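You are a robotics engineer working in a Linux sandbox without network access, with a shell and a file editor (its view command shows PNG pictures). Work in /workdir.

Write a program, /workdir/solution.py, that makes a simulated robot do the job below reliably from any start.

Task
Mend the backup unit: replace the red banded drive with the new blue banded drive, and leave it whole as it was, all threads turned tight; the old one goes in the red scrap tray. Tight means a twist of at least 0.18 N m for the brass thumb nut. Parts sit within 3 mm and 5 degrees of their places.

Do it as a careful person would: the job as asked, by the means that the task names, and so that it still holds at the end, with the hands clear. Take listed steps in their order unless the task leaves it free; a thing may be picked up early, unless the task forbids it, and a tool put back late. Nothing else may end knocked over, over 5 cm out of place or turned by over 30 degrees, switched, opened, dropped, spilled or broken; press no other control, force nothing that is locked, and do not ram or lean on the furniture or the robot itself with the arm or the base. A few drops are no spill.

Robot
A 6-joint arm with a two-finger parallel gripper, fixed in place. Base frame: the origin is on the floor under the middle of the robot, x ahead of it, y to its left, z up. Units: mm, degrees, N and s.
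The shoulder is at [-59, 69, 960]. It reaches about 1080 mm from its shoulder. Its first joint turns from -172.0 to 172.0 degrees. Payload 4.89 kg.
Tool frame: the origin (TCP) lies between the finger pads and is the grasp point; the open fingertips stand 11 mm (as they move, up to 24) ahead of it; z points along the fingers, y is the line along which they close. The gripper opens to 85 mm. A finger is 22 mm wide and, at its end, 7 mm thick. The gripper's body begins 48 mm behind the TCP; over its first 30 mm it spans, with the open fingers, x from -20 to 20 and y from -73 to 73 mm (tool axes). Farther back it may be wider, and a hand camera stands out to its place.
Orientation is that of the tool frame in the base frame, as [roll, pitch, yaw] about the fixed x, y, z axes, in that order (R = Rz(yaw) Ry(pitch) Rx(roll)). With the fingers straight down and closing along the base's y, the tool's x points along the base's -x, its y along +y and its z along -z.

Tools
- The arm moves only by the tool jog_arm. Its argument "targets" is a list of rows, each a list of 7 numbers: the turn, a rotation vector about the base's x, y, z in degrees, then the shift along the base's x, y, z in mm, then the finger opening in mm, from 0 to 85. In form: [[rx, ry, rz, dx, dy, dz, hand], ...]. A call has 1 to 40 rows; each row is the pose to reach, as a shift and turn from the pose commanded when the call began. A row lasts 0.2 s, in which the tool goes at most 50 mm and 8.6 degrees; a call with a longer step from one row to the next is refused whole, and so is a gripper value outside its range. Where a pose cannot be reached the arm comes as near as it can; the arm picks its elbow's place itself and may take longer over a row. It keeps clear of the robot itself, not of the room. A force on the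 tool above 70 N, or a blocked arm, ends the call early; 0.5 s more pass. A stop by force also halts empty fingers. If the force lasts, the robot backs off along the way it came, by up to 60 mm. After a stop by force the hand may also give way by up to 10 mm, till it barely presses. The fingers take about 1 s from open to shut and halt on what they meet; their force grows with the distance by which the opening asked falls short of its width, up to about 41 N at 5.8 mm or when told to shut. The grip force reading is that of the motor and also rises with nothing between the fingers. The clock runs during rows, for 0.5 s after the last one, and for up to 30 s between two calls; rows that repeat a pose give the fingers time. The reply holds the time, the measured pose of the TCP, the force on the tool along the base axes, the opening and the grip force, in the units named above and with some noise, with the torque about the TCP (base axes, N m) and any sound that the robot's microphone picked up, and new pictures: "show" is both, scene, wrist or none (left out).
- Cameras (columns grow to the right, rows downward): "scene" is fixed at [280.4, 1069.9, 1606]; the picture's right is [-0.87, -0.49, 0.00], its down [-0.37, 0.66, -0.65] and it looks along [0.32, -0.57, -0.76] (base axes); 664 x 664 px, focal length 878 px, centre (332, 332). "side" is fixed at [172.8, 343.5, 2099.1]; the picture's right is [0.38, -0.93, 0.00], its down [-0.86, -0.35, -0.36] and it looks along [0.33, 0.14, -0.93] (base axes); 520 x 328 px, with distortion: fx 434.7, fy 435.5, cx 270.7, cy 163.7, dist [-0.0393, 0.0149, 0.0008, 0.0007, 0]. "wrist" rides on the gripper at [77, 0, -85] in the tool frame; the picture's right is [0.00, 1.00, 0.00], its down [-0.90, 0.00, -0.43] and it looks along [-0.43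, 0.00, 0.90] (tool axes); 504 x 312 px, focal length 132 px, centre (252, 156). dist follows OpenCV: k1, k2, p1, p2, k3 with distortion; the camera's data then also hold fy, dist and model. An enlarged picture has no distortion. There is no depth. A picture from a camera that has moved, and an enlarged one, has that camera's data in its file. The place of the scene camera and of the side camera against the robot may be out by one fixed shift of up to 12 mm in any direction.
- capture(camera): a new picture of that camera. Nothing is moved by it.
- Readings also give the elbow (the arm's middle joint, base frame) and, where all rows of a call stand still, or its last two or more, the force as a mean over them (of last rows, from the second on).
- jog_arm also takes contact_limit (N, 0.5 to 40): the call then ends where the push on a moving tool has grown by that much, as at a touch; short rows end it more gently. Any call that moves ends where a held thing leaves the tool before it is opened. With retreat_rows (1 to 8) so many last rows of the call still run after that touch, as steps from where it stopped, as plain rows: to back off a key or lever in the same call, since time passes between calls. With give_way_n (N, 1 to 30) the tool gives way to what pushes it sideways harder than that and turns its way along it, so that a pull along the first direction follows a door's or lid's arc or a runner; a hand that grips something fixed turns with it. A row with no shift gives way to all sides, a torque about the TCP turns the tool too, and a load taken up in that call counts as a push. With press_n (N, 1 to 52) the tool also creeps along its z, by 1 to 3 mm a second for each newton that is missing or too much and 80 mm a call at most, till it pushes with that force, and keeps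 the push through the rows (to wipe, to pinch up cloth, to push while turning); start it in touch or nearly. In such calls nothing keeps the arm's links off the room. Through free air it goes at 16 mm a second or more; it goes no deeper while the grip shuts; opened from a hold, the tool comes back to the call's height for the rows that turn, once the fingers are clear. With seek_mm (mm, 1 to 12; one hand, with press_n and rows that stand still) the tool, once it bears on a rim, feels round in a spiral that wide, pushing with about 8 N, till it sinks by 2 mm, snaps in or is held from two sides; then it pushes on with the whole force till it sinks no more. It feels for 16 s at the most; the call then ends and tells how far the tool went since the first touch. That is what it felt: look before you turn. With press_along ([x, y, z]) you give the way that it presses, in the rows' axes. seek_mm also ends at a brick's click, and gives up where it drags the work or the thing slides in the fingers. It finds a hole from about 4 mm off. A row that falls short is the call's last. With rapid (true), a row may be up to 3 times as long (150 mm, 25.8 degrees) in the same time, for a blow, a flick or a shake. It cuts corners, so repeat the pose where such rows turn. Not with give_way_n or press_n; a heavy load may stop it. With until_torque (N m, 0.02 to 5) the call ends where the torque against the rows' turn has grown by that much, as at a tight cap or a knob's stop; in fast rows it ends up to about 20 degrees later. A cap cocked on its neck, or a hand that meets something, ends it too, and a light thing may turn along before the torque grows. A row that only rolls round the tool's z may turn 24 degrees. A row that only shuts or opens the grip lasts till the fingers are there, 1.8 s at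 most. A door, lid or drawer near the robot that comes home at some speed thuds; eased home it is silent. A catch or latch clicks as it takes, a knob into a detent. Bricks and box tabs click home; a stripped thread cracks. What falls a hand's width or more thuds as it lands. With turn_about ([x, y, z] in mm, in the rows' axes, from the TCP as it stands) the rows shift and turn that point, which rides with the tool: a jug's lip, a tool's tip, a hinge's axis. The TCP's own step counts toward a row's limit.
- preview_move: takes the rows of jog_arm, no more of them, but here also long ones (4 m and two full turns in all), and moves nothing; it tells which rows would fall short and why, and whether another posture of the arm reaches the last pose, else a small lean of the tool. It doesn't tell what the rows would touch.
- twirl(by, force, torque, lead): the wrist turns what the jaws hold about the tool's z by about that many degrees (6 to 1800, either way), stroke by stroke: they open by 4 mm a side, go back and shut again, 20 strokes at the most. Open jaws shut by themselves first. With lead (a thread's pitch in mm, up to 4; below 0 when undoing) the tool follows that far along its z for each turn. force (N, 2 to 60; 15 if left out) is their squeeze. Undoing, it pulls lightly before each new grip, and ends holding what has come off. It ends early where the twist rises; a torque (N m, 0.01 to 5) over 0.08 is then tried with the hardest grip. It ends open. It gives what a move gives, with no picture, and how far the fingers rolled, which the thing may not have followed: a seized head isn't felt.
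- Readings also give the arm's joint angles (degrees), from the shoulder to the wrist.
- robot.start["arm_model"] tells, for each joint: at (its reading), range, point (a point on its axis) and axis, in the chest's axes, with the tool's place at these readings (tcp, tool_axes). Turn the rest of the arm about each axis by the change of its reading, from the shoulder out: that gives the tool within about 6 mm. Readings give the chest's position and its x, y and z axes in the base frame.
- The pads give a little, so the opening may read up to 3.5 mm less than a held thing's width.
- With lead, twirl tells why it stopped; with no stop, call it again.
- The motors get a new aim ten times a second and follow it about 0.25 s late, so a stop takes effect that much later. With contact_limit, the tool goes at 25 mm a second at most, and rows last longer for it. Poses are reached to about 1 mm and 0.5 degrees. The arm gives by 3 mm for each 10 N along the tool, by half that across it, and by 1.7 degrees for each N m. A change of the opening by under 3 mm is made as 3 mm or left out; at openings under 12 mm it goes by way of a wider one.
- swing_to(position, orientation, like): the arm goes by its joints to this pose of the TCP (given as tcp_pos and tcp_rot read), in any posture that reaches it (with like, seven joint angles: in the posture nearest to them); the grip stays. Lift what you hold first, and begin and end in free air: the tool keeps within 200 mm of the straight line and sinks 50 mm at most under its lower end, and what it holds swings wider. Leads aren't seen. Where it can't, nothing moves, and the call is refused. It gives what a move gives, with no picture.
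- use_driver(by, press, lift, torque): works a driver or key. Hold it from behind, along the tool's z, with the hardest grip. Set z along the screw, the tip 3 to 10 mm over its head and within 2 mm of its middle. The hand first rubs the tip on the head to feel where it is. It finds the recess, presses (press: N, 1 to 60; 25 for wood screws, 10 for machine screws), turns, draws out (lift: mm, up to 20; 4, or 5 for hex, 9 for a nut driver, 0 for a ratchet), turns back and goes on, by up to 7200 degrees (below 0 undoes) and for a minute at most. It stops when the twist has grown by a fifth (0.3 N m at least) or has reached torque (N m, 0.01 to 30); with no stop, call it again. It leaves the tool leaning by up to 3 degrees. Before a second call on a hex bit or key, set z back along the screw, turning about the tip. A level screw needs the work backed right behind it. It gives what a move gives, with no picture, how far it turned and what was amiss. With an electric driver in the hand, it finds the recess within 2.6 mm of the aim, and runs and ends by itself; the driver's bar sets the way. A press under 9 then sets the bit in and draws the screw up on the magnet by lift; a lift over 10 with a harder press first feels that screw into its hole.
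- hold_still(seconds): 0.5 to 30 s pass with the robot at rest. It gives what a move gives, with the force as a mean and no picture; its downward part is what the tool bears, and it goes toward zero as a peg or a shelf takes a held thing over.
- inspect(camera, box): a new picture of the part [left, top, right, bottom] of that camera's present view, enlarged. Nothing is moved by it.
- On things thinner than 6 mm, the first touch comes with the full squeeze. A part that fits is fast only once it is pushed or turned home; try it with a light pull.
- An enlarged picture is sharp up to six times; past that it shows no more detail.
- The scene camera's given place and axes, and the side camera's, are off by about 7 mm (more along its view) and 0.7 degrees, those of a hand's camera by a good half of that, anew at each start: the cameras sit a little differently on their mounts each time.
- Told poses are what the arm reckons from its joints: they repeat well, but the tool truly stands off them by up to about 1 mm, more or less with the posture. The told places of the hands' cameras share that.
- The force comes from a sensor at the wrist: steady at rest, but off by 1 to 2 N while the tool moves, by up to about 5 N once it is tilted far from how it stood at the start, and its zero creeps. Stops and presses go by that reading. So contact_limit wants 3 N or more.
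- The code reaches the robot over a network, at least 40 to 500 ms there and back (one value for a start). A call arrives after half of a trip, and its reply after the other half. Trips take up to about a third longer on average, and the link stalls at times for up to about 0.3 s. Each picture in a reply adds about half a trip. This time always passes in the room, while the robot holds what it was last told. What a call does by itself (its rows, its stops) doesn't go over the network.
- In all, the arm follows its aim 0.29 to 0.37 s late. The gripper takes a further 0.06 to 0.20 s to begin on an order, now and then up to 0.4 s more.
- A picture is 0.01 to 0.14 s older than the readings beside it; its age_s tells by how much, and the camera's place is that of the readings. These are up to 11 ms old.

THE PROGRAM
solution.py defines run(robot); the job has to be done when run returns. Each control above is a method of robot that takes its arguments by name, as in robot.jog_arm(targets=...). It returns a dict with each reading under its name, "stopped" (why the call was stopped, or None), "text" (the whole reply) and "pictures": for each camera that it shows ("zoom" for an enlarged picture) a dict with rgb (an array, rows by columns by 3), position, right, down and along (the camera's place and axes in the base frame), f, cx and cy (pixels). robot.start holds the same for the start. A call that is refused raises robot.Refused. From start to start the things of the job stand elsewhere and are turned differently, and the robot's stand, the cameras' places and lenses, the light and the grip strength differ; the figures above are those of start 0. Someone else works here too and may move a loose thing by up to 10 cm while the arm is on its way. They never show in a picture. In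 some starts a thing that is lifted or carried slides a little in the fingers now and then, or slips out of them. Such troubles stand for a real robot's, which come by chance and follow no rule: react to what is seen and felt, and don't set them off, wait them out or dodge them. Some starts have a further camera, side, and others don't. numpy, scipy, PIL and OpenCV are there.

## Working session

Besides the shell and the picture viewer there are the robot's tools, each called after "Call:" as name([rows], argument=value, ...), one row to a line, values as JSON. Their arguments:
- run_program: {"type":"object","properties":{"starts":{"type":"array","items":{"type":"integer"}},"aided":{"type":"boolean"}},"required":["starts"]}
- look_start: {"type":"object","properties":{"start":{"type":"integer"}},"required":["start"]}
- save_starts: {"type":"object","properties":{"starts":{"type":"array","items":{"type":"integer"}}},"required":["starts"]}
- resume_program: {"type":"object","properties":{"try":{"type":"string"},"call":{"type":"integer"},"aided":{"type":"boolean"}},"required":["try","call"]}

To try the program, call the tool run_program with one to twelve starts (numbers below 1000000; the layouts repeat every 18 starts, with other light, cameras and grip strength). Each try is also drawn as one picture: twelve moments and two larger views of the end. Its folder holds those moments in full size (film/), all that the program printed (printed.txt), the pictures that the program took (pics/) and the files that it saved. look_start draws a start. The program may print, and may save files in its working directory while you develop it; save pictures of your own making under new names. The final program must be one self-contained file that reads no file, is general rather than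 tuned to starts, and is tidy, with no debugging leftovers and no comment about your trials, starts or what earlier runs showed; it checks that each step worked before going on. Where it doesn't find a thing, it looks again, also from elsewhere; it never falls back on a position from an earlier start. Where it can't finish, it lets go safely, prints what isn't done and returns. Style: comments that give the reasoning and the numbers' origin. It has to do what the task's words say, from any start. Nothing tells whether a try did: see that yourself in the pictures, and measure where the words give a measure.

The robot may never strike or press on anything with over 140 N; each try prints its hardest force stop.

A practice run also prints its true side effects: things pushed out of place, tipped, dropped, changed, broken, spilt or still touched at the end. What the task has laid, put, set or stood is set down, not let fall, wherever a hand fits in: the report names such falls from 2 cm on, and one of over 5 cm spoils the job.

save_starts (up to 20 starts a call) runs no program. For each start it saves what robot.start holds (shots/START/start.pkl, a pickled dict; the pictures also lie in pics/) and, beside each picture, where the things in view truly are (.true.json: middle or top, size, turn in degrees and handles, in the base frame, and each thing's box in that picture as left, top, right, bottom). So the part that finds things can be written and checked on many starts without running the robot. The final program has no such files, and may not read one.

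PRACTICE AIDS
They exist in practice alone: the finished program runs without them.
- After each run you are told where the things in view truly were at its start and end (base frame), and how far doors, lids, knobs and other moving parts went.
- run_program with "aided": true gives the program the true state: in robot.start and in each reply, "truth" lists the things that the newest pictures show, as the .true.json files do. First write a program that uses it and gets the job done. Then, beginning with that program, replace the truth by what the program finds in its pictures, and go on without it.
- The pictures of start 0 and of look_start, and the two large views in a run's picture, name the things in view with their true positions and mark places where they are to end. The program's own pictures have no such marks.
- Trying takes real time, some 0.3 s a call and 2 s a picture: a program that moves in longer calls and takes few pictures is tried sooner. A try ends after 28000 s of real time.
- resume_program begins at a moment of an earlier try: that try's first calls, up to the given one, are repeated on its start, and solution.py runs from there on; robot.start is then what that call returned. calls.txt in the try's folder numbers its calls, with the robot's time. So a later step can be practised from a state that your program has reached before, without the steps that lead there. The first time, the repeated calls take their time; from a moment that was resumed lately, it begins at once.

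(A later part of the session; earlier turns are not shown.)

Call:
run_program(starts=[141,142,148,156,159,160,166,174,145,146,151,161], aided=false)

```text
start 141: the program ran to its end; ended at 1228 s after 469 calls; force stops 0; side effects: none; picture: runs/031_start141/film.png
truly, at the start (base frame, mm): silver unit lid middle [615.0, 654.0, 859.0], turned -90.0 degrees; blue banded drive middle [615.0, 824.0, 800.0], turned -90.0 degrees; brass thumb nut middle [615.0, 716.0, 883.0], turned -90.0 degrees; brass thumb nut middle [615.0, 592.0, 883.0], turned -90.0 degrees; red scrap tray top [615.0, 449.0, 754.0], turned 90.0 degrees; white plug middle [502.0, 96.0, 744.0], turned 0.0 degrees; black plug middle [450.0, 96.0, 745.0], turned 0.0 degrees; blue plug middle [398.0, 98.0, 746.0], turned 0.0 degrees; mini computer middle [645.0, 11.0, 770.0], turned -90.0 degrees; red plug middle [346.0, 96.0, 745.0], turned 0.0 degrees; teal staff t-shirt middle [811.0, 216.0, 796.0], its own corners (two of the hem, then the upper outer ends) [[722.0, 242.0, 746.0], [771.0, 224.0, 745.0], [714.0, 157.0, 759.0], [743.0, 167.0, 745.0]], the middle of its top edge [849.0, 219.0, 840.0], 10% lying open; red scrap tray middle [615.0, 449.0, 763.0], turned -90.0 degrees
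truly, at the end (base frame, mm): silver unit lid middle [616.0, 654.0, 859.0], turned -90.0 degrees; blue banded drive middle [615.0, 654.0, 810.0], turned -90.0 degrees; brass thumb nut middle [614.0, 716.0, 883.0], turned -11.0 degrees; brass thumb nut middle [615.0, 592.0, 883.0], turned 15.0 degrees; red banded drive middle [615.0, 449.0, 759.0], turned -67.0 degrees; red scrap tray top [615.0, 449.0, 754.0], turned 90.0 degrees; backup unit middle [615.0, 654.0, 817.0], turned -90.0 degrees; repair parts board middle [670.0, 654.0, 760.0], turned -90.0 degrees; red scrap tray middle [615.0, 449.0, 763.0], turned -90.0 degrees; backup unit leaflet middle [962.0, 703.0, 873.0], turned -88.0 degrees
Trying again: the thumb nut slipped out of the fingers.
Trying again: the clamp bar is not where it was.
The drive is replaced, the unit is closed and both nuts are tight.

start 142: the program ran to its end; ended at 984 s after 415 calls; force stops 0; side effects: none; picture: runs/031_start142/film.png
truly, at the start (base frame, mm): silver unit lid middle [615.0, 654.0, 859.0], turned -90.0 degrees; blue banded drive middle [615.0, 824.0, 800.0], turned -90.0 degrees; brass thumb nut middle [615.0, 716.0, 883.0], turned -90.0 degrees; brass thumb nut middle [615.0, 592.0, 883.0], turned -90.0 degrees; red scrap tray top [615.0, 449.0, 754.0], turned 90.0 degrees; red plug middle [346.0, 96.0, 745.0], turned 0.0 degrees; blue plug middle [398.0, 98.0, 746.0], turned 0.0 degrees; black plug middle [450.0, 96.0, 745.0], turned 0.0 degrees; white plug middle [502.0, 96.0, 744.0], turned 0.0 degrees; red scrap tray middle [615.0, 449.0, 763.0], turned -90.0 degrees
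truly, at the end (base frame, mm): silver unit lid middle [615.0, 654.0, 858.0], turned -90.0 degrees; blue banded drive middle [615.0, 654.0, 810.0], turned -90.0 degrees; brass thumb nut middle [615.0, 716.0, 883.0], turned -164.0 degrees; brass thumb nut middle [615.0, 592.0, 883.0], turned 19.0 degrees; red banded drive middle [616.0, 449.0, 759.0], turned -68.0 degrees; red scrap tray top [615.0, 449.0, 754.0], turned 90.0 degrees; backup unit middle [615.0, 654.0, 817.0], turned -90.0 degrees; repair parts board middle [670.0, 654.0, 760.0], turned -90.0 degrees; red scrap tray middle [615.0, 449.0, 763.0], turned -90.0 degrees; backup unit leaflet middle [943.0, 605.0, 873.0], turned -89.0 degrees
The drive is replaced, the unit is closed and both nuts are tight.

start 148: the program ran to its end; ended at 1052 s after 502 calls; force stops 0; side effects: none; picture: runs/031_start148/film.png
truly, at the start (base frame, mm): silver unit lid middle [565.0, 704.0, 859.0], turned -90.0 degrees; blue banded drive middle [565.0, 874.0, 800.0], turned -90.0 degrees; brass thumb nut middle [565.0, 766.0, 883.0], turned -90.0 degrees; brass thumb nut middle [565.0, 642.0, 883.0], turned -90.0 degrees; red scrap tray top [565.0, 499.0, 754.0], turned 90.0 degrees; red scrap tray middle [565.0, 499.0, 763.0], turned -90.0 degrees
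truly, at the end (base frame, mm): silver unit lid middle [565.0, 705.0, 858.0], turned -90.0 degrees; blue banded drive middle [565.0, 704.0, 810.0], turned -90.0 degrees; brass thumb nut middle [565.0, 766.0, 883.0], turned -30.0 degrees; brass thumb nut middle [565.0, 642.0, 883.0], turned 16.0 degrees; red banded drive middle [565.0, 503.0, 759.0], turned 112.0 degrees; red scrap tray top [565.0, 499.0, 754.0], turned 90.0 degrees; backup unit middle [565.0, 704.0, 817.0], turned -90.0 degrees; repair parts board middle [620.0, 704.0, 760.0], turned -90.0 degrees; red scrap tray middle [565.0, 499.0, 763.0], turned -90.0 degrees; backup unit leaflet middle [899.0, 722.0, 873.0], turned -85.0 degrees
Trying again: the lid slipped out of the fingers.
The drive is replaced, the unit is closed and both nuts are tight.

start 156: the program ran to its end; ended at 987 s after 441 calls; force stops 0; side effects: none; picture: runs/031_start156/film.png
truly, at the start (base frame, mm): silver unit lid middle [515.0, 704.0, 859.0], turned -90.0 degrees; blue banded drive middle [515.0, 874.0, 800.0], turned -90.0 degrees; brass thumb nut middle [515.0, 766.0, 883.0], turned -90.0 degrees; brass thumb nut middle [515.0, 642.0, 883.0], turned -90.0 degrees; red scrap tray top [515.0, 499.0, 754.0], turned 90.0 degrees; mini computer middle [545.0, 61.0, 770.0], turned -90.0 degrees; teal staff t-shirt middle [711.0, 266.0, 796.0], its own corners (two of the hem, then the upper outer ends) [[622.0, 292.0, 746.0], [671.0, 274.0, 745.0], [614.0, 207.0, 759.0], [643.0, 217.0, 745.0]], the middle of its top edge [749.0, 269.0, 840.0], 10% lying open; white plug middle [402.0, 146.0, 744.0], turned 0.0 degrees; black plug middle [350.0, 146.0, 745.0], turned 0.0 degrees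; white washing tub middle [712.0, 267.0, 780.0], turned -90.0 degrees; blue plug middle [298.0, 148.0, 746.0], turned 0.0 degrees; red scrap tray middle [515.0, 499.0, 763.0], turned -90.0 degrees; red plug middle [246.0, 146.0, 745.0], turned 0.0 degrees
truly, at the end (base frame, mm): silver unit lid middle [515.0, 705.0, 858.0], turned -90.0 degrees; blue banded drive middle [515.0, 704.0, 810.0], turned -90.0 degrees; brass thumb nut middle [515.0, 766.0, 883.0], turned 96.0 degrees; brass thumb nut middle [515.0, 642.0, 883.0], turned 12.0 degrees; red banded drive middle [516.0, 498.0, 759.0], turned -69.0 degrees; red scrap tray top [515.0, 499.0, 754.0], turned 90.0 degrees; backup unit middle [515.0, 704.0, 817.0], turned -90.0 degrees; repair parts board middle [570.0, 704.0, 760.0], turned -90.0 degrees; red scrap tray middle [515.0, 499.0, 763.0], turned -90.0 degrees; backup unit leaflet middle [835.0, 827.0, 873.0], turned -88.0 degrees
Trying again: the thumb nut slipped out of the fingers.
The drive is replaced, the unit is closed and both nuts are tight.

start 159: the program ran to its end; ended at 1063 s after 427 calls; force stops 0; side effects: none; picture: runs/031_start159/film.png
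truly, at the start (base frame, mm): silver unit lid middle [615.0, 654.0, 859.0], turned -90.0 degrees; blue banded drive middle [615.0, 824.0, 800.0], turned -90.0 degrees; brass thumb nut middle [615.0, 716.0, 883.0], turned -90.0 degrees; brass thumb nut middle [615.0, 592.0, 883.0], turned -90.0 degrees; red scrap tray top [615.0, 449.0, 754.0], turned 90.0 degrees; black plug middle [450.0, 96.0, 745.0], turned 0.0 degrees; white plug middle [502.0, 96.0, 744.0], turned 0.0 degrees; blue plug middle [398.0, 98.0, 746.0], turned 0.0 degrees; red plug middle [346.0, 96.0, 745.0], turned 0.0 degrees; mini computer middle [645.0, 11.0, 770.0], turned -90.0 degrees
truly, at the end (base frame, mm): silver unit lid middle [615.0, 655.0, 858.0], turned -90.0 degrees; blue banded drive middle [615.0, 654.0, 810.0], turned -90.0 degrees; brass thumb nut middle [615.0, 716.0, 883.0], turned 150.0 degrees; brass thumb nut middle [614.0, 592.0, 883.0], turned 15.0 degrees; red banded drive middle [616.0, 448.0, 759.0], turned -68.0 degrees; red scrap tray top [615.0, 449.0, 754.0], turned 90.0 degrees; backup unit middle [615.0, 654.0, 817.0], turned -90.0 degrees; repair parts board middle [670.0, 654.0, 760.0], turned -90.0 degrees; red scrap tray middle [615.0, 449.0, 763.0], turned -90.0 degrees; backup unit leaflet middle [962.0, 704.0, 873.0], turned -88.0 degrees
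The drive is replaced, the unit is closed and both nuts are tight.

start 160: the program ran to its end; ended at 960 s after 420 calls; force stops 0; side effects: none; picture: runs/031_start160/film.png
truly, at the start (base frame, mm): silver unit lid middle [615.0, 654.0, 859.0], turned -90.0 degrees; blue banded drive middle [615.0, 824.0, 800.0], turned -90.0 degrees; brass thumb nut middle [615.0, 716.0, 883.0], turned -90.0 degrees; brass thumb nut middle [615.0, 592.0, 883.0], turned -90.0 degrees; red scrap tray top [615.0, 449.0, 754.0], turned 90.0 degrees
truly, at the end (base frame, mm): silver unit lid middle [616.0, 655.0, 858.0], turned -91.0 degrees; blue banded drive middle [615.0, 654.0, 810.0], turned -90.0 degrees; brass thumb nut middle [615.0, 716.0, 883.0], turned 154.0 degrees; brass thumb nut middle [615.0, 592.0, 883.0], turned 19.0 degrees; red banded drive middle [617.0, 448.0, 759.0], turned -69.0 degrees; red scrap tray top [615.0, 449.0, 754.0], turned 90.0 degrees; backup unit middle [615.0, 654.0, 817.0], turned -90.0 degrees; repair parts board middle [670.0, 654.0, 760.0], turned -90.0 degrees; red scrap tray middle [615.0, 449.0, 763.0], turned -90.0 degrees; backup unit leaflet middle [943.0, 605.0, 873.0], turned -89.0 degrees
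The drive is replaced, the unit is closed and both nuts are tight.

start 166: the program ran to its end; ended at 1012 s after 602 calls; force stops 0; side effects: none; picture: runs/031_start166/film.png
truly, at the start (base frame, mm): silver unit lid middle [565.0, 704.0, 859.0], turned -90.0 degrees; blue banded drive middle [565.0, 874.0, 800.0], turned -90.0 degrees; brass thumb nut middle [565.0, 766.0, 883.0], turned -90.0 degrees; brass thumb nut middle [565.0, 642.0, 883.0], turned -90.0 degrees; red scrap tray top [565.0, 499.0, 754.0], turned 90.0 degrees
truly, at the end (base frame, mm): silver unit lid middle [566.0, 705.0, 859.0], turned -90.0 degrees; blue banded drive middle [565.0, 704.0, 810.0], turned -90.0 degrees; brass thumb nut middle [577.0, 742.0, 889.0], turned 21.0 degrees; brass thumb nut middle [362.0, 572.0, 750.0], turned 49.0 degrees; red banded drive middle [564.0, 499.0, 759.0], turned 114.0 degrees; red scrap tray top [565.0, 499.0, 754.0], turned 90.0 degrees; red scrap tray middle [565.0, 499.0, 763.0], turned -90.0 degrees; teal staff t-shirt middle [761.0, 266.0, 796.0], its own corners (two of the hem, then the upper outer ends) [[672.0, 292.0, 746.0], [721.0, 274.0, 745.0], [664.0, 207.0, 759.0], [693.0, 217.0, 745.0]], the middle of its top edge [799.0, 269.0, 840.0], 10% lying open; backup unit middle [565.0, 704.0, 817.0], turned -90.0 degrees; white washing tub middle [762.0, 267.0, 780.0], turned -90.0 degrees; white plug middle [452.0, 146.0, 744.0], turned 0.0 degrees; repair parts board middle [620.0, 704.0, 760.0], turned -90.0 degrees; black plug middle [400.0, 146.0, 745.0], turned 0.0 degrees; blue plug middle [348.0, 148.0, 746.0], turned 0.0 degrees; mini computer middle [595.0, 61.0, 770.0], turned -90.0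 degrees; red plug middle [296.0, 146.0, 745.0], turned 0.0 degrees
Trying again: the lid slipped out of the fingers.
Trying again: the blue banded drive slipped out of the fingers.
Trying again: the thumb nut is not on its stud.
Stopped: the thumb nut is not to be found. Not done: put back the first nut; put back the second nut; tighten the second nut; tighten the first nut.

start 174: the program ran to its end; ended at 991 s after 414 calls; force stops 0; side effects: none; picture: runs/031_start174/film.png
truly, at the start (base frame, mm): silver unit lid middle [515.0, 704.0, 859.0], turned -90.0 degrees; blue banded drive middle [515.0, 874.0, 800.0], turned -90.0 degrees; brass thumb nut middle [515.0, 766.0, 883.0], turned -90.0 degrees; brass thumb nut middle [515.0, 642.0, 883.0], turned -90.0 degrees; red scrap tray top [515.0, 499.0, 754.0], turned 90.0 degrees
truly, at the end (base frame, mm): silver unit lid middle [516.0, 704.0, 859.0], turned -90.0 degrees; blue banded drive middle [515.0, 704.0, 810.0], turned -90.0 degrees; brass thumb nut middle [515.0, 766.0, 883.0], turned 102.0 degrees; brass thumb nut middle [515.0, 642.0, 883.0], turned 19.0 degrees; red scrap tray top [515.0, 499.0, 754.0], turned 90.0 degrees; backup unit middle [515.0, 704.0, 817.0], turned -90.0 degrees; repair parts board middle [570.0, 704.0, 760.0], turned -90.0 degrees; red scrap tray middle [515.0, 499.0, 763.0], turned -90.0 degrees; backup unit leaflet middle [835.0, 827.0, 873.0], turned -88.0 degrees
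The drive is replaced, the unit is closed and both nuts are tight.

start 145: the program ran to its end; ended at 897 s after 395 calls; force stops 0; side effects: none; picture: runs/031_start145/film.png
truly, at the start (base frame, mm): silver unit lid middle [515.0, 654.0, 859.0], turned -90.0 degrees; blue banded drive middle [515.0, 824.0, 800.0], turned -90.0 degrees; brass thumb nut middle [515.0, 716.0, 883.0], turned -90.0 degrees; brass thumb nut middle [515.0, 592.0, 883.0], turned -90.0 degrees; red scrap tray top [515.0, 449.0, 754.0], turned 90.0 degrees; mini computer middle [545.0, 11.0, 770.0], turned -90.0 degrees; white plug middle [402.0, 96.0, 744.0], turned 0.0 degrees; teal staff t-shirt middle [711.0, 216.0, 796.0], its own corners (two of the hem, then the upper outer ends) [[622.0, 242.0, 746.0], [671.0, 224.0, 745.0], [614.0, 157.0, 759.0], [643.0, 167.0, 745.0]], the middle of its top edge [749.0, 219.0, 840.0], 10% lying open; black plug middle [350.0, 96.0, 745.0], turned 0.0 degrees; white washing tub middle [712.0, 217.0, 780.0], turned -90.0 degrees; blue plug middle [298.0, 98.0, 746.0], turned 0.0 degrees; red plug middle [246.0, 96.0, 745.0], turned 0.0 degrees; red scrap tray middle [515.0, 449.0, 763.0], turned -90.0 degrees
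truly, at the end (base frame, mm): silver unit lid middle [515.0, 654.0, 858.0], turned -90.0 degrees; blue banded drive middle [515.0, 654.0, 810.0], turned -90.0 degrees; brass thumb nut middle [515.0, 716.0, 883.0], turned 15.0 degrees; brass thumb nut middle [515.0, 592.0, 883.0], turned 14.0 degrees; red banded drive middle [515.0, 450.0, 759.0], turned -68.0 degrees; red scrap tray top [515.0, 449.0, 754.0], turned 90.0 degrees; backup unit middle [515.0, 654.0, 817.0], turned -90.0 degrees; repair parts board middle [570.0, 654.0, 760.0], turned -90.0 degrees; red scrap tray middle [515.0, 449.0, 763.0], turned -90.0 degrees; backup unit leaflet middle [850.0, 606.0, 873.0], turned -89.0 degrees
The drive is replaced, the unit is closed and both nuts are tight.

start 146: the program ran to its end; ended at 833 s after 397 calls; force stops 0; side effects: none; picture: runs/031_start146/film.png
truly, at the start (base frame, mm): silver unit lid middle [515.0, 654.0, 859.0], turned -90.0 degrees; blue banded drive middle [515.0, 824.0, 800.0], turned -90.0 degrees; brass thumb nut middle [515.0, 716.0, 883.0], turned -90.0 degrees; brass thumb nut middle [515.0, 592.0, 883.0], turned -90.0 degrees; red scrap tray top [515.0, 449.0, 754.0], turned 90.0 degrees
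truly, at the end (base frame, mm): silver unit lid middle [515.0, 654.0, 858.0], turned -90.0 degrees; blue banded drive middle [515.0, 654.0, 810.0], turned -90.0 degrees; brass thumb nut middle [516.0, 716.0, 883.0], turned 11.0 degrees; brass thumb nut middle [515.0, 592.0, 883.0], turned 8.0 degrees; red banded drive middle [514.0, 448.0, 759.0], turned -66.0 degrees; red scrap tray top [515.0, 449.0, 754.0], turned 90.0 degrees; backup unit middle [515.0, 654.0, 817.0], turned -90.0 degrees; repair parts board middle [570.0, 654.0, 760.0], turned -90.0 degrees; red scrap tray middle [515.0, 449.0, 763.0], turned -90.0 degrees; backup unit leaflet middle [846.0, 779.0, 873.0], turned -91.0 degrees
The drive is replaced, the unit is closed and both nuts are tight.

start 151: the program ran to its end; ended at 933 s after 411 calls; force stops 0; side effects: none; picture: runs/031_start151/film.png
truly, at the start (base frame, mm): silver unit lid middle [515.0, 654.0, 859.0], turned -90.0 degrees; blue banded drive middle [515.0, 824.0, 800.0], turned -90.0 degrees; brass thumb nut middle [515.0, 716.0, 883.0], turned -90.0 degrees; brass thumb nut middle [515.0, 592.0, 883.0], turned -90.0 degrees; red scrap tray top [515.0, 449.0, 754.0], turned 90.0 degrees; mini computer middle [545.0, 11.0, 770.0], turned -90.0 degrees; teal staff t-shirt middle [711.0, 217.0, 796.0], its own corners (two of the hem, then the upper outer ends) [[622.0, 243.0, 746.0], [670.0, 224.0, 745.0], [614.0, 157.0, 759.0], [643.0, 167.0, 745.0]], the middle of its top edge [749.0, 220.0, 840.0], 10% lying open; white washing tub middle [712.0, 217.0, 780.0], turned -90.0 degrees; test console middle [545.0, -201.0, 796.0], turned -90.0 degrees; white plug middle [402.0, 96.0, 744.0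], turned 0.0 degrees; black plug middle [350.0, 96.0, 745.0], turned 0.0 degrees
truly, at the end (base frame, mm): silver unit lid middle [515.0, 654.0, 858.0], turned -90.0 degrees; blue banded drive middle [515.0, 654.0, 810.0], turned -90.0 degrees; brass thumb nut middle [515.0, 716.0, 883.0], turned 15.0 degrees; brass thumb nut middle [514.0, 592.0, 883.0], turned 17.0 degrees; red banded drive middle [514.0, 450.0, 759.0], turned -67.0 degrees; red scrap tray top [515.0, 449.0, 754.0], turned 90.0 degrees; backup unit middle [515.0, 654.0, 817.0], turned -90.0 degrees; repair parts board middle [570.0, 654.0, 760.0], turned -90.0 degrees; red scrap tray middle [515.0, 449.0, 763.0], turned -90.0 degrees; backup unit leaflet middle [836.0, 648.0, 873.0], turned -97.0 degrees
Trying again: the lid slipped out of the fingers.
The drive is replaced, the unit is closed and both nuts are tight.

start 161: the program ran to its end; ended at 955 s after 394 calls; force stops 0; side effects: none; picture: runs/031_start161/film.png
truly, at the start (base frame, mm): silver unit lid middle [515.0, 654.0, 859.0], turned -90.0 degrees; blue banded drive middle [515.0, 824.0, 800.0], turned -90.0 degrees; brass thumb nut middle [515.0, 716.0, 883.0], turned -90.0 degrees; brass thumb nut middle [515.0, 592.0, 883.0], turned -90.0 degrees; red scrap tray top [515.0, 449.0, 754.0], turned 90.0 degrees; red scrap tray middle [515.0, 449.0, 763.0], turned -90.0 degrees; red plug middle [246.0, 96.0, 745.0], turned 0.0 degrees; blue plug middle [298.0, 98.0, 746.0], turned 0.0 degrees; black plug middle [350.0, 96.0, 745.0], turned 0.0 degrees
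truly, at the end (base frame, mm): silver unit lid middle [515.0, 654.0, 858.0], turned -90.0 degrees; blue banded drive middle [515.0, 654.0, 810.0], turned -90.0 degrees; brass thumb nut middle [515.0, 716.0, 883.0], turned 14.0 degrees; brass thumb nut middle [515.0, 592.0, 883.0], turned 14.0 degrees; red banded drive middle [515.0, 451.0, 759.0], turned -68.0 degrees; red scrap tray top [515.0, 449.0, 754.0], turned 90.0 degrees; backup unit middle [515.0, 654.0, 817.0], turned -90.0 degrees; repair parts board middle [570.0, 654.0, 760.0], turned -90.0 degrees; red scrap tray middle [515.0, 449.0, 763.0], turned -90.0 degrees; backup unit leaflet middle [870.0, 644.0, 873.0], turned -89.0 degrees
The drive is replaced, the unit is closed and both nuts are tight.
```

```bash
cd /workdir; wc -l src/*; grep -n "" runs/031_start166/log.txt | wc -l; cat runs/031_start166/printed.txt; cat dev/mis.sh
```

```text
   27 src/00_head.py
   21 src/10_sizes.py
   96 src/20_geom.py
  256 src/30_view.py
  319 src/40_parts.py
  152 src/50_arm.py
  180 src/60_eyes.py
  414 src/70_bench.py
  109 src/75_wrench.py
  334 src/80_job.py
 1908 total
627
Trying again: the lid slipped out of the fingers.
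Trying again: the blue banded drive slipped out of the fingers.
Trying again: the thumb nut is not on its stud.
Stopped: the thumb nut is not to be found. Not done: put back the first nut; put back the second nut; tighten the second nut; tighten the first nut.
#!/bin/bash
# mis.sh run start pattern before after
grep -vE '^(> twist|   < twist)' /workdir/runs/$1_start$2/log.txt | grep -B$4 -A$5 -E "$3" | sed 's/ rv\[[^]]*\]//g; s/  */ /g' | cut -c1-${6:-190}
```

```bash
cd /workdir; cat src/80_job*
```

```text
# ---------------------------------------------------------------- the job

class Job(Bench):
    """The steps of the repair. Each of them may be begun again after a mishap."""

    fallen_in = 0   # how often the old drive was found in the tray without being laid there

    def survey(self):
        """Finds the unit, calibrates the hand camera on it, and looks over the bench."""
        arm, eyes = self.arm, self.eyes
        heights = arm.base[2] + vec(-200, 50)  # a bench that this arm can work on
        if not any(self.check_unit(rough, heights) for rough in self.rough_units(heights)):
            self.unit = None
            raise Mishap("the backup unit is not to be found")
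        view, tool = eyes.wide(), arm.pose
        self.calibrate()
        view.pose = tool * eyes.mount
        self.mat, self.tray.pose = bare_mat(view, self.unit), self.spot_tray(view)
        self.lid.pose, self.bar.pose = (self.unit.shifted(z * UP) for z in (LID_TOP, BAR_TOP))
        for nut, stud in zip(self.nuts, (STUD, -STUD)):
            nut.pose, nut.threaded = self.unit * Pose([stud, 0, 0]), True
        for drive, slot in zip(self.fitted, SLOTS):
            drive.pose = self.unit * Pose([slot, 0, DRIVE_TOP])
        # The front of the unit is kept open. The lid would be in the hand's way there and
        # goes to the side that is nearer to the robot. The drives share a spot in the lane.
        near = np.sign(self.unit.inv()(arm.base)[0])
        for part, x, y in ((self.lid, 275 * near, 215), (self.nuts[0], 132, 205), (self.nuts[1], -132, 205),
                           (self.bar, 0, 255), (self.old, 0, 150)):
            self.claim_spot(part, self.unit([x, y, MAT]))
        self.spots[self.new] = self.spots[self.old]
        self.stand = self.new.pose = self.spot_spare(view)

    def rough_units(self, heights):
        """Where the unit may be: from the first pictures, then from a sweep of the hand camera."""
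        arm = self.arm
        views = [View(picture, told_camera(picture), white_balance(picture["rgb"]))
                 for picture in self.robot.start["pictures"].values()]
        found = list(filter(None, (spot_unit(view, heights) for view in views)))
        yield from sorted(found, key=lambda unit: -sum(np.linalg.norm(unit.p - other.p) < 60 for other in found))
        start = heading(vec(*self.robot.start["tcp_pos"]) - arm.base)
        for way in start + vec(0, -35, -70, -35, 0, 35, 70):
            tool = Pose(arm.base + 520 * bearing(way) + 200 * UP, hand(way + 180))
            arm.travel(tool, tool.p[2])
            yield from filter(None, [spot_unit(self.eyes.wide(), heights)])

    def check_unit(self, frame, heights):
        """Looks at what may be the unit from two places where the fingers hide nothing on the
        board. A drawing of the unit would seem to shift between them."""
        self.set_unit(frame)
        for offset in ((-80, 30, 0), (0, 80, 0)):
            before = self.unit
            tool = Pose(np.append(before(offset)[:2], heights[1] + 70), hand(before.yaw + 90))
            self.arm.travel(self.arm.within_reach(tool), tool.p[2])
            frame = spot_unit(self.eyes.look(before.p, 130), heights)
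            if not frame:
                return False
            self.set_unit(frame)
        return np.linalg.norm((frame.p - before.p)[:2]) < 18

    def set_unit(self, frame):
        self.unit = level(frame.p, frame.yaw + 180 * (frame.R[:, 1] @ (self.arm.base - frame.p) < 0))

    def calibrate(self):
        """Looks at both nuts from all four sides, which shows how the camera sits across the
        tool, and twice leaning, which shows how it sits along it."""
        arm, along, seen = self.arm, self.unit.yaw, []
        for side, lean in ((90, 0), (90, -20), (180, 0), (270, 0), (0, 0), (0, 30)):
            tool = Pose(self.unit.p + 58 * UP, hand(along + side, lean))
            if not arm.reaches(tool):
                continue
            arm.go(tool)
            for stud in (STUD, -STUD):
                guess = self.unit * Pose([stud, 0, 0])
                view = self.eyes.look(guess.p, 30)
                bore, share = spot_nut(view, guess, 15)
                if share >= 0.7:
                    seen.append((arm.pose, stud, view, view.project(bore), 0.5 if lean else 1))
            if len(seen) >= 2:
                self.unit, miss = self.eyes.calibrate(seen, self.unit)
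        if len(seen) < 8 or miss > 1.5:
            raise Mishap("the views of the nuts do not agree")

    def spot_tray(self, view):
        """The scrap tray's rim, or None. A drive that leans on it spoils its patch, so it is
        also sought where it was last seen."""
        plan = Plan(view, self.unit.shifted((BOARD + 26) * UP), 450, 2.0)
        frames = [frame for frame, length, width, _ in plan.blobs(redness(plan.rgb) > 0.3, 8000)
                  if 125 < length < 180 and 100 < width < 150]
        for frame in filter(None, frames + [self.tray.last]):
            guesses = [frame.turned(yaw * UP) for yaw in (0, -4, 4, -8, 8)]
            pose, share = search_shape([view], tray_shape, guesses, around(16, 4), (5, 5, 0, 0, 0, 4), 3)
            if share > 0.6:
                self.tray.last = pose
                return pose
        return None

    def spot_spare(self, view):
        """The new drive's pose in its stand, or None, and then it is sought when it is needed.
        Upright, its band is as high over the board as the drive is long."""
        plan = Plan(view, self.unit.shifted((BOARD + 95) * UP), 450, 2.0)
        for band, length, _, _ in plan.blobs(self.new.mask(plan.rgb), 300):
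            guess = level(band.p + 5 * UP, self.unit.yaw)
            pose, share = search_shape([view], self.new.shape, [guess], around(12, 2), (3, 3, 0, 0, 0, 0), 2)
            if 55 < length < 90 and share > 0.6:
                return pose
        return None

    # Taking the unit apart.

    def wrench(self, nut, stud):
        """Brings the open hand over a stud, ready to turn the nut on it."""
        wrench = Wrench(self.arm, nut, self.unit([stud, 0, 0]))
        self.arm.opening = NUT_OPENING
        self.travel(wrench.hover)
        return wrench

    def nut_height(self, nut, stud):
        """How high the nut's top is seen to stand on a stud. Its near rim, brass against brass,
        may not show."""
        shifts = grid((-1, 0, 1), (-1, 0, 1), np.arange(-5, 7.1, 1.0))
        pose = self.eyes.confirm(nut, self.unit * Pose([stud, 0, 3]), (0.4, 0.4, 4, 0, 0, 0), shifts, hidden=0.15)
        if not pose or pose.p[2] > self.z(THREAD + 3.5):
            nut.pose, nut.last, nut.threaded = None, self.unit * Pose([stud, 0, 0]), False
            raise Mishap("the thumb nut is not on its stud")
        nut.pose, nut.threaded = pose, True
        return np.clip(pose.p[2] - self.z(0), 0, THREAD)

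    def on_stud(self, nut, stud):
        """True if the nut sits on the stud, where it must be turned and not pulled."""
        pose = self.locate(nut)
        return nut.threaded or (np.linalg.norm(pose.p - self.unit([stud, 0, THREAD / 2])) < 7 and pose.tilt < 20)

    def remove_nut(self, nut, stud):
        if self.on_stud(nut, stud):
            wrench = self.wrench(nut, stud)
            wrench.enter(self.nut_height(nut, stud) + 1)
            grip = wrench.undo()
            nut.threaded = False
            self.lift(nut, grip)
        else:
            self.take(nut, [])
        self.park()

    def remove(self, part):
        self.take(part, [])
        self.park()

    def find_old_drive(self):
        """Sees which slot holds the red band."""
        self.look_down(self.unit.p, 50, side=0)
        view = self.eyes.look([drive.pose.p for drive in self.fitted], 45)
        band = grid((-2, 0, 2), range(-28, 29, 4), (0,))
        reds = [np.median(redness(view.colours(view.project(drive.pose(band))))) for drive in self.fitted]
        if max(reds) < 0.2:
            raise Mishap("no red banded drive is seen in the unit")
        faulty = self.fitted[np.argmax(reds)]
        self.slot = self.old.pose = faulty.pose
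        self.parts.remove(faulty)

    def look_at_tray(self):
        """Finds the tray anew, and returns a view of it."""
        places = self.unit(grid((-220, 220), (0, 150), (0,)))
        for place in ([self.tray.last.p] if self.tray.last else []) + list(places):
            self.look_down(place, 110)
            view = self.eyes.look(np.append(place[:2], self.z(BOARD)), 130)
            self.tray.pose = self.spot_tray(view)
            if self.tray.pose:
                return view
        raise Mishap("the scrap tray is not to be found")

    def drive_in_tray(self):
        """True if the old drive's grey body, 85 by 70 mm, is seen on the tray's red floor."""
        view, drive = self.look_at_tray(), self.old
        plan = Plan(view, self.tray.pose.shifted(-12 * UP), 72, 1.0)
        grey = redness(plan.rgb) < 0.2
        grey[:15], grey[-15:] = False, False   # the tray is 2 x 15 mm less wide than long
        for body, length, width, _ in plan.blobs(grey, 4000):
            if 75 < length < 110 and 62 < width < 80:
                guesses = [drive.slanted(body.p - 7 * bearing(way) - 10 * UP, [way])[0][0]
                           for way in body.yaw + vec(0, 180)]
                drive.pose = search_shape([view], drive.shape, guesses, around(4, 2), (3, 3, 0, 0, 0, 3))[0]
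                return True
        return False

    def scrap_old_drive(self):
        """A drive that has fallen into the tray is laid down anew, if the hand can get at it."""
        self.fallen_in += self.drive_in_tray()
        if self.fallen_in > 4:
            print("The old drive fell into the tray and is left as it lies.")
            return
        goals = self.old.slanted(self.tray.pose([0, 0, -22]), self.tray.pose.yaw + vec(0, 180))
        self.fetch(self.old, goals)
        self.set_down(goals)
        if not self.drive_in_tray():
            raise Mishap("the old drive does not lie in the tray")

    # Putting it together.

    def fit_new_drive(self):
        """A leaning hand would meet the other drives, so it may let go short of the connector."""
        drive, place = self.new, self.slot
        goals = [goal for short in range(0, 41, 5) for goal in drive.goals(place.shifted(short * UP), short / 2)]
        self.fetch(drive, goals)
        self.arm.heard, drive.free_at = "", self.old.free_at
        target = self.seat(goals, BASE_TOP + 100)
        self.release(Pose(place.p, target.R))
        if not self.press_home(target.p[2] - place.p[2]):
            drive.pose = drive.twins(drive.pose)[1]   # the next attempt turns it round
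            raise Mishap("the new drive did not snap home")

    def press_home(self, short):
        """Pushes on the new drive with the shut fingertips until it is heard to snap. Each
        1.5 mm add about 5 N, and 30 N is the most that such a connector needs."""
        arm = self.arm
        for lean in (0, -15, -30):
            tool = poke(self.new.pose.p, hand(self.unit.yaw + 90, lean))
            above = tool.shifted((short + 15) * UP)
            if arm.reaches(above):
                break
        arm.opening = 0
        self.travel(above)
        rest = arm.force[2]
        arm.feel(tool.shifted(-3 * UP), 5, step=2.5)
        sent = arm.pose
        for _ in range(20):
            if "snap" in arm.heard or arm.force[2] - rest > 32:
                break
            arm.follow([sent.shifted(-1.5 * UP)] * 3, origin=sent)
            sent = sent.shifted(-1.5 * UP)
        arm.follow(line(sent, above, 20), origin=sent)
        return "snap" in arm.heard

    def refit(self, part, top, thickness):
        """Puts the bar or the lid back over the studs, and checks that it lies right down."""
        goals = part.goals(self.unit.shifted(top * UP))
        self.fetch(part, goals)
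        target = self.seat(goals, STUD_TIP + thickness)
        self.release(None)
        pose = self.eyes.confirm(part, target, (1, 1, 4, 2, 2, 1), grid((0,), (0,), range(-2, 20, 2)))
        if not pose or abs(pose.p[2] - target.p[2]) > 3.5 or (target.inv() * pose).tilt > 3.5:
            raise Mishap(f"the {part.name} does not lie in its place")
        part.pose = target

    def refit_nut(self, nut, stud):
        """Sets a nut on its stud and runs it down until it bears."""
        if nut.threaded:   # it stuck on the way down
            self.remove_nut(nut, stud)
        if not self.on_stud(nut, stud):
            goals = nut.goals(self.unit * Pose([stud, 0, THREAD]))
            self.fetch(nut, goals)
            self.release(self.seat(goals, STUD_TIP + 20))
        wrench = self.wrench(nut, stud)
        height = self.nut_height(nut, stud)
        for _ in range(3):
            wrench.enter(height + 1)
            wrench.run_down()
            wrench.leave()
            height = self.nut_height(nut, stud)
            if height < 2.5:
                return
        raise Mishap("the thumb nut does not go down")

    def tighten(self, nut, stud):
        wrench = self.wrench(nut, stud)
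        wrench.enter(1.0)
        wrench.tighten()
        wrench.leave()

    # Order and recovery.

    def steps(self):
        first, second = zip(self.nuts, (STUD, -STUD))
        return [("find the unit", self.survey),
                ("take off the first nut", self.remove_nut, *first),
                ("take off the second nut", self.remove_nut, *second),
                ("take off the lid", self.remove, self.lid),
                ("take off the clamp bar", self.remove, self.bar),
                ("find the old drive", self.find_old_drive),
                ("lay the old drive in the tray", self.scrap_old_drive),
                ("put in the new drive", self.fit_new_drive),
                ("put back the clamp bar", self.refit, self.bar, BAR_TOP, 10),
                ("put back the lid", self.refit, self.lid, LID_TOP, 3),
                ("put back the first nut", self.refit_nut, *first),
                ("put back the second nut", self.refit_nut, *second),
                ("tighten the second nut", self.tighten, *second),
                ("tighten the first nut", self.tighten, *first)]

    def clear_hand(self, height=45):
        """Sets down what is still held, and takes the open hand up."""
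        arm = self.arm
        if arm.load:
            self.park()
        if arm.width > 3:
            arm.grip(min(arm.width + 14, 85))
        if self.unit:
            arm.rise_to(self.z(height))

    def attempt(self, step, *arguments):
        trouble, self.tried = None, []
        for _ in range(10):
            try:
                if trouble:
                    self.clear_hand()
                return step(*arguments)
            except (Mishap, self.robot.Refused) as mishap:
                print(f"Trying again: {mishap}.")
                trouble = mishap
        raise Unfinished(trouble)

    def withdraw(self):
        """Ends with the hand clear. A part that cannot be parked is lowered where it is."""
        try:
            self.attempt(self.clear_hand, 120)
        except Unfinished:
            if self.arm.load:
                self.arm.feel(self.arm.pose.shifted((self.z(MAT) - self.arm.pose.p[2]) * UP), 5)
                self.release(None)


def run(robot):
    job = Job(robot)
    steps = job.steps()
    for done, (_, *step) in enumerate(steps):
        try:
            job.attempt(*step)
        except Exception as reason:   # whatever it is, the hand has still to let go safely
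            print(f"Stopped: {reason}. Not done: {'; '.join(step[0] for step in steps[done:])}.")
            break
    else:
        print("The drive is replaced, the unit is closed and both nuts are tight.")
    try:
        job.withdraw()
    except (Mishap, robot.Refused) as reason:
        print(f"The hand may not be clear: {reason}.")
```

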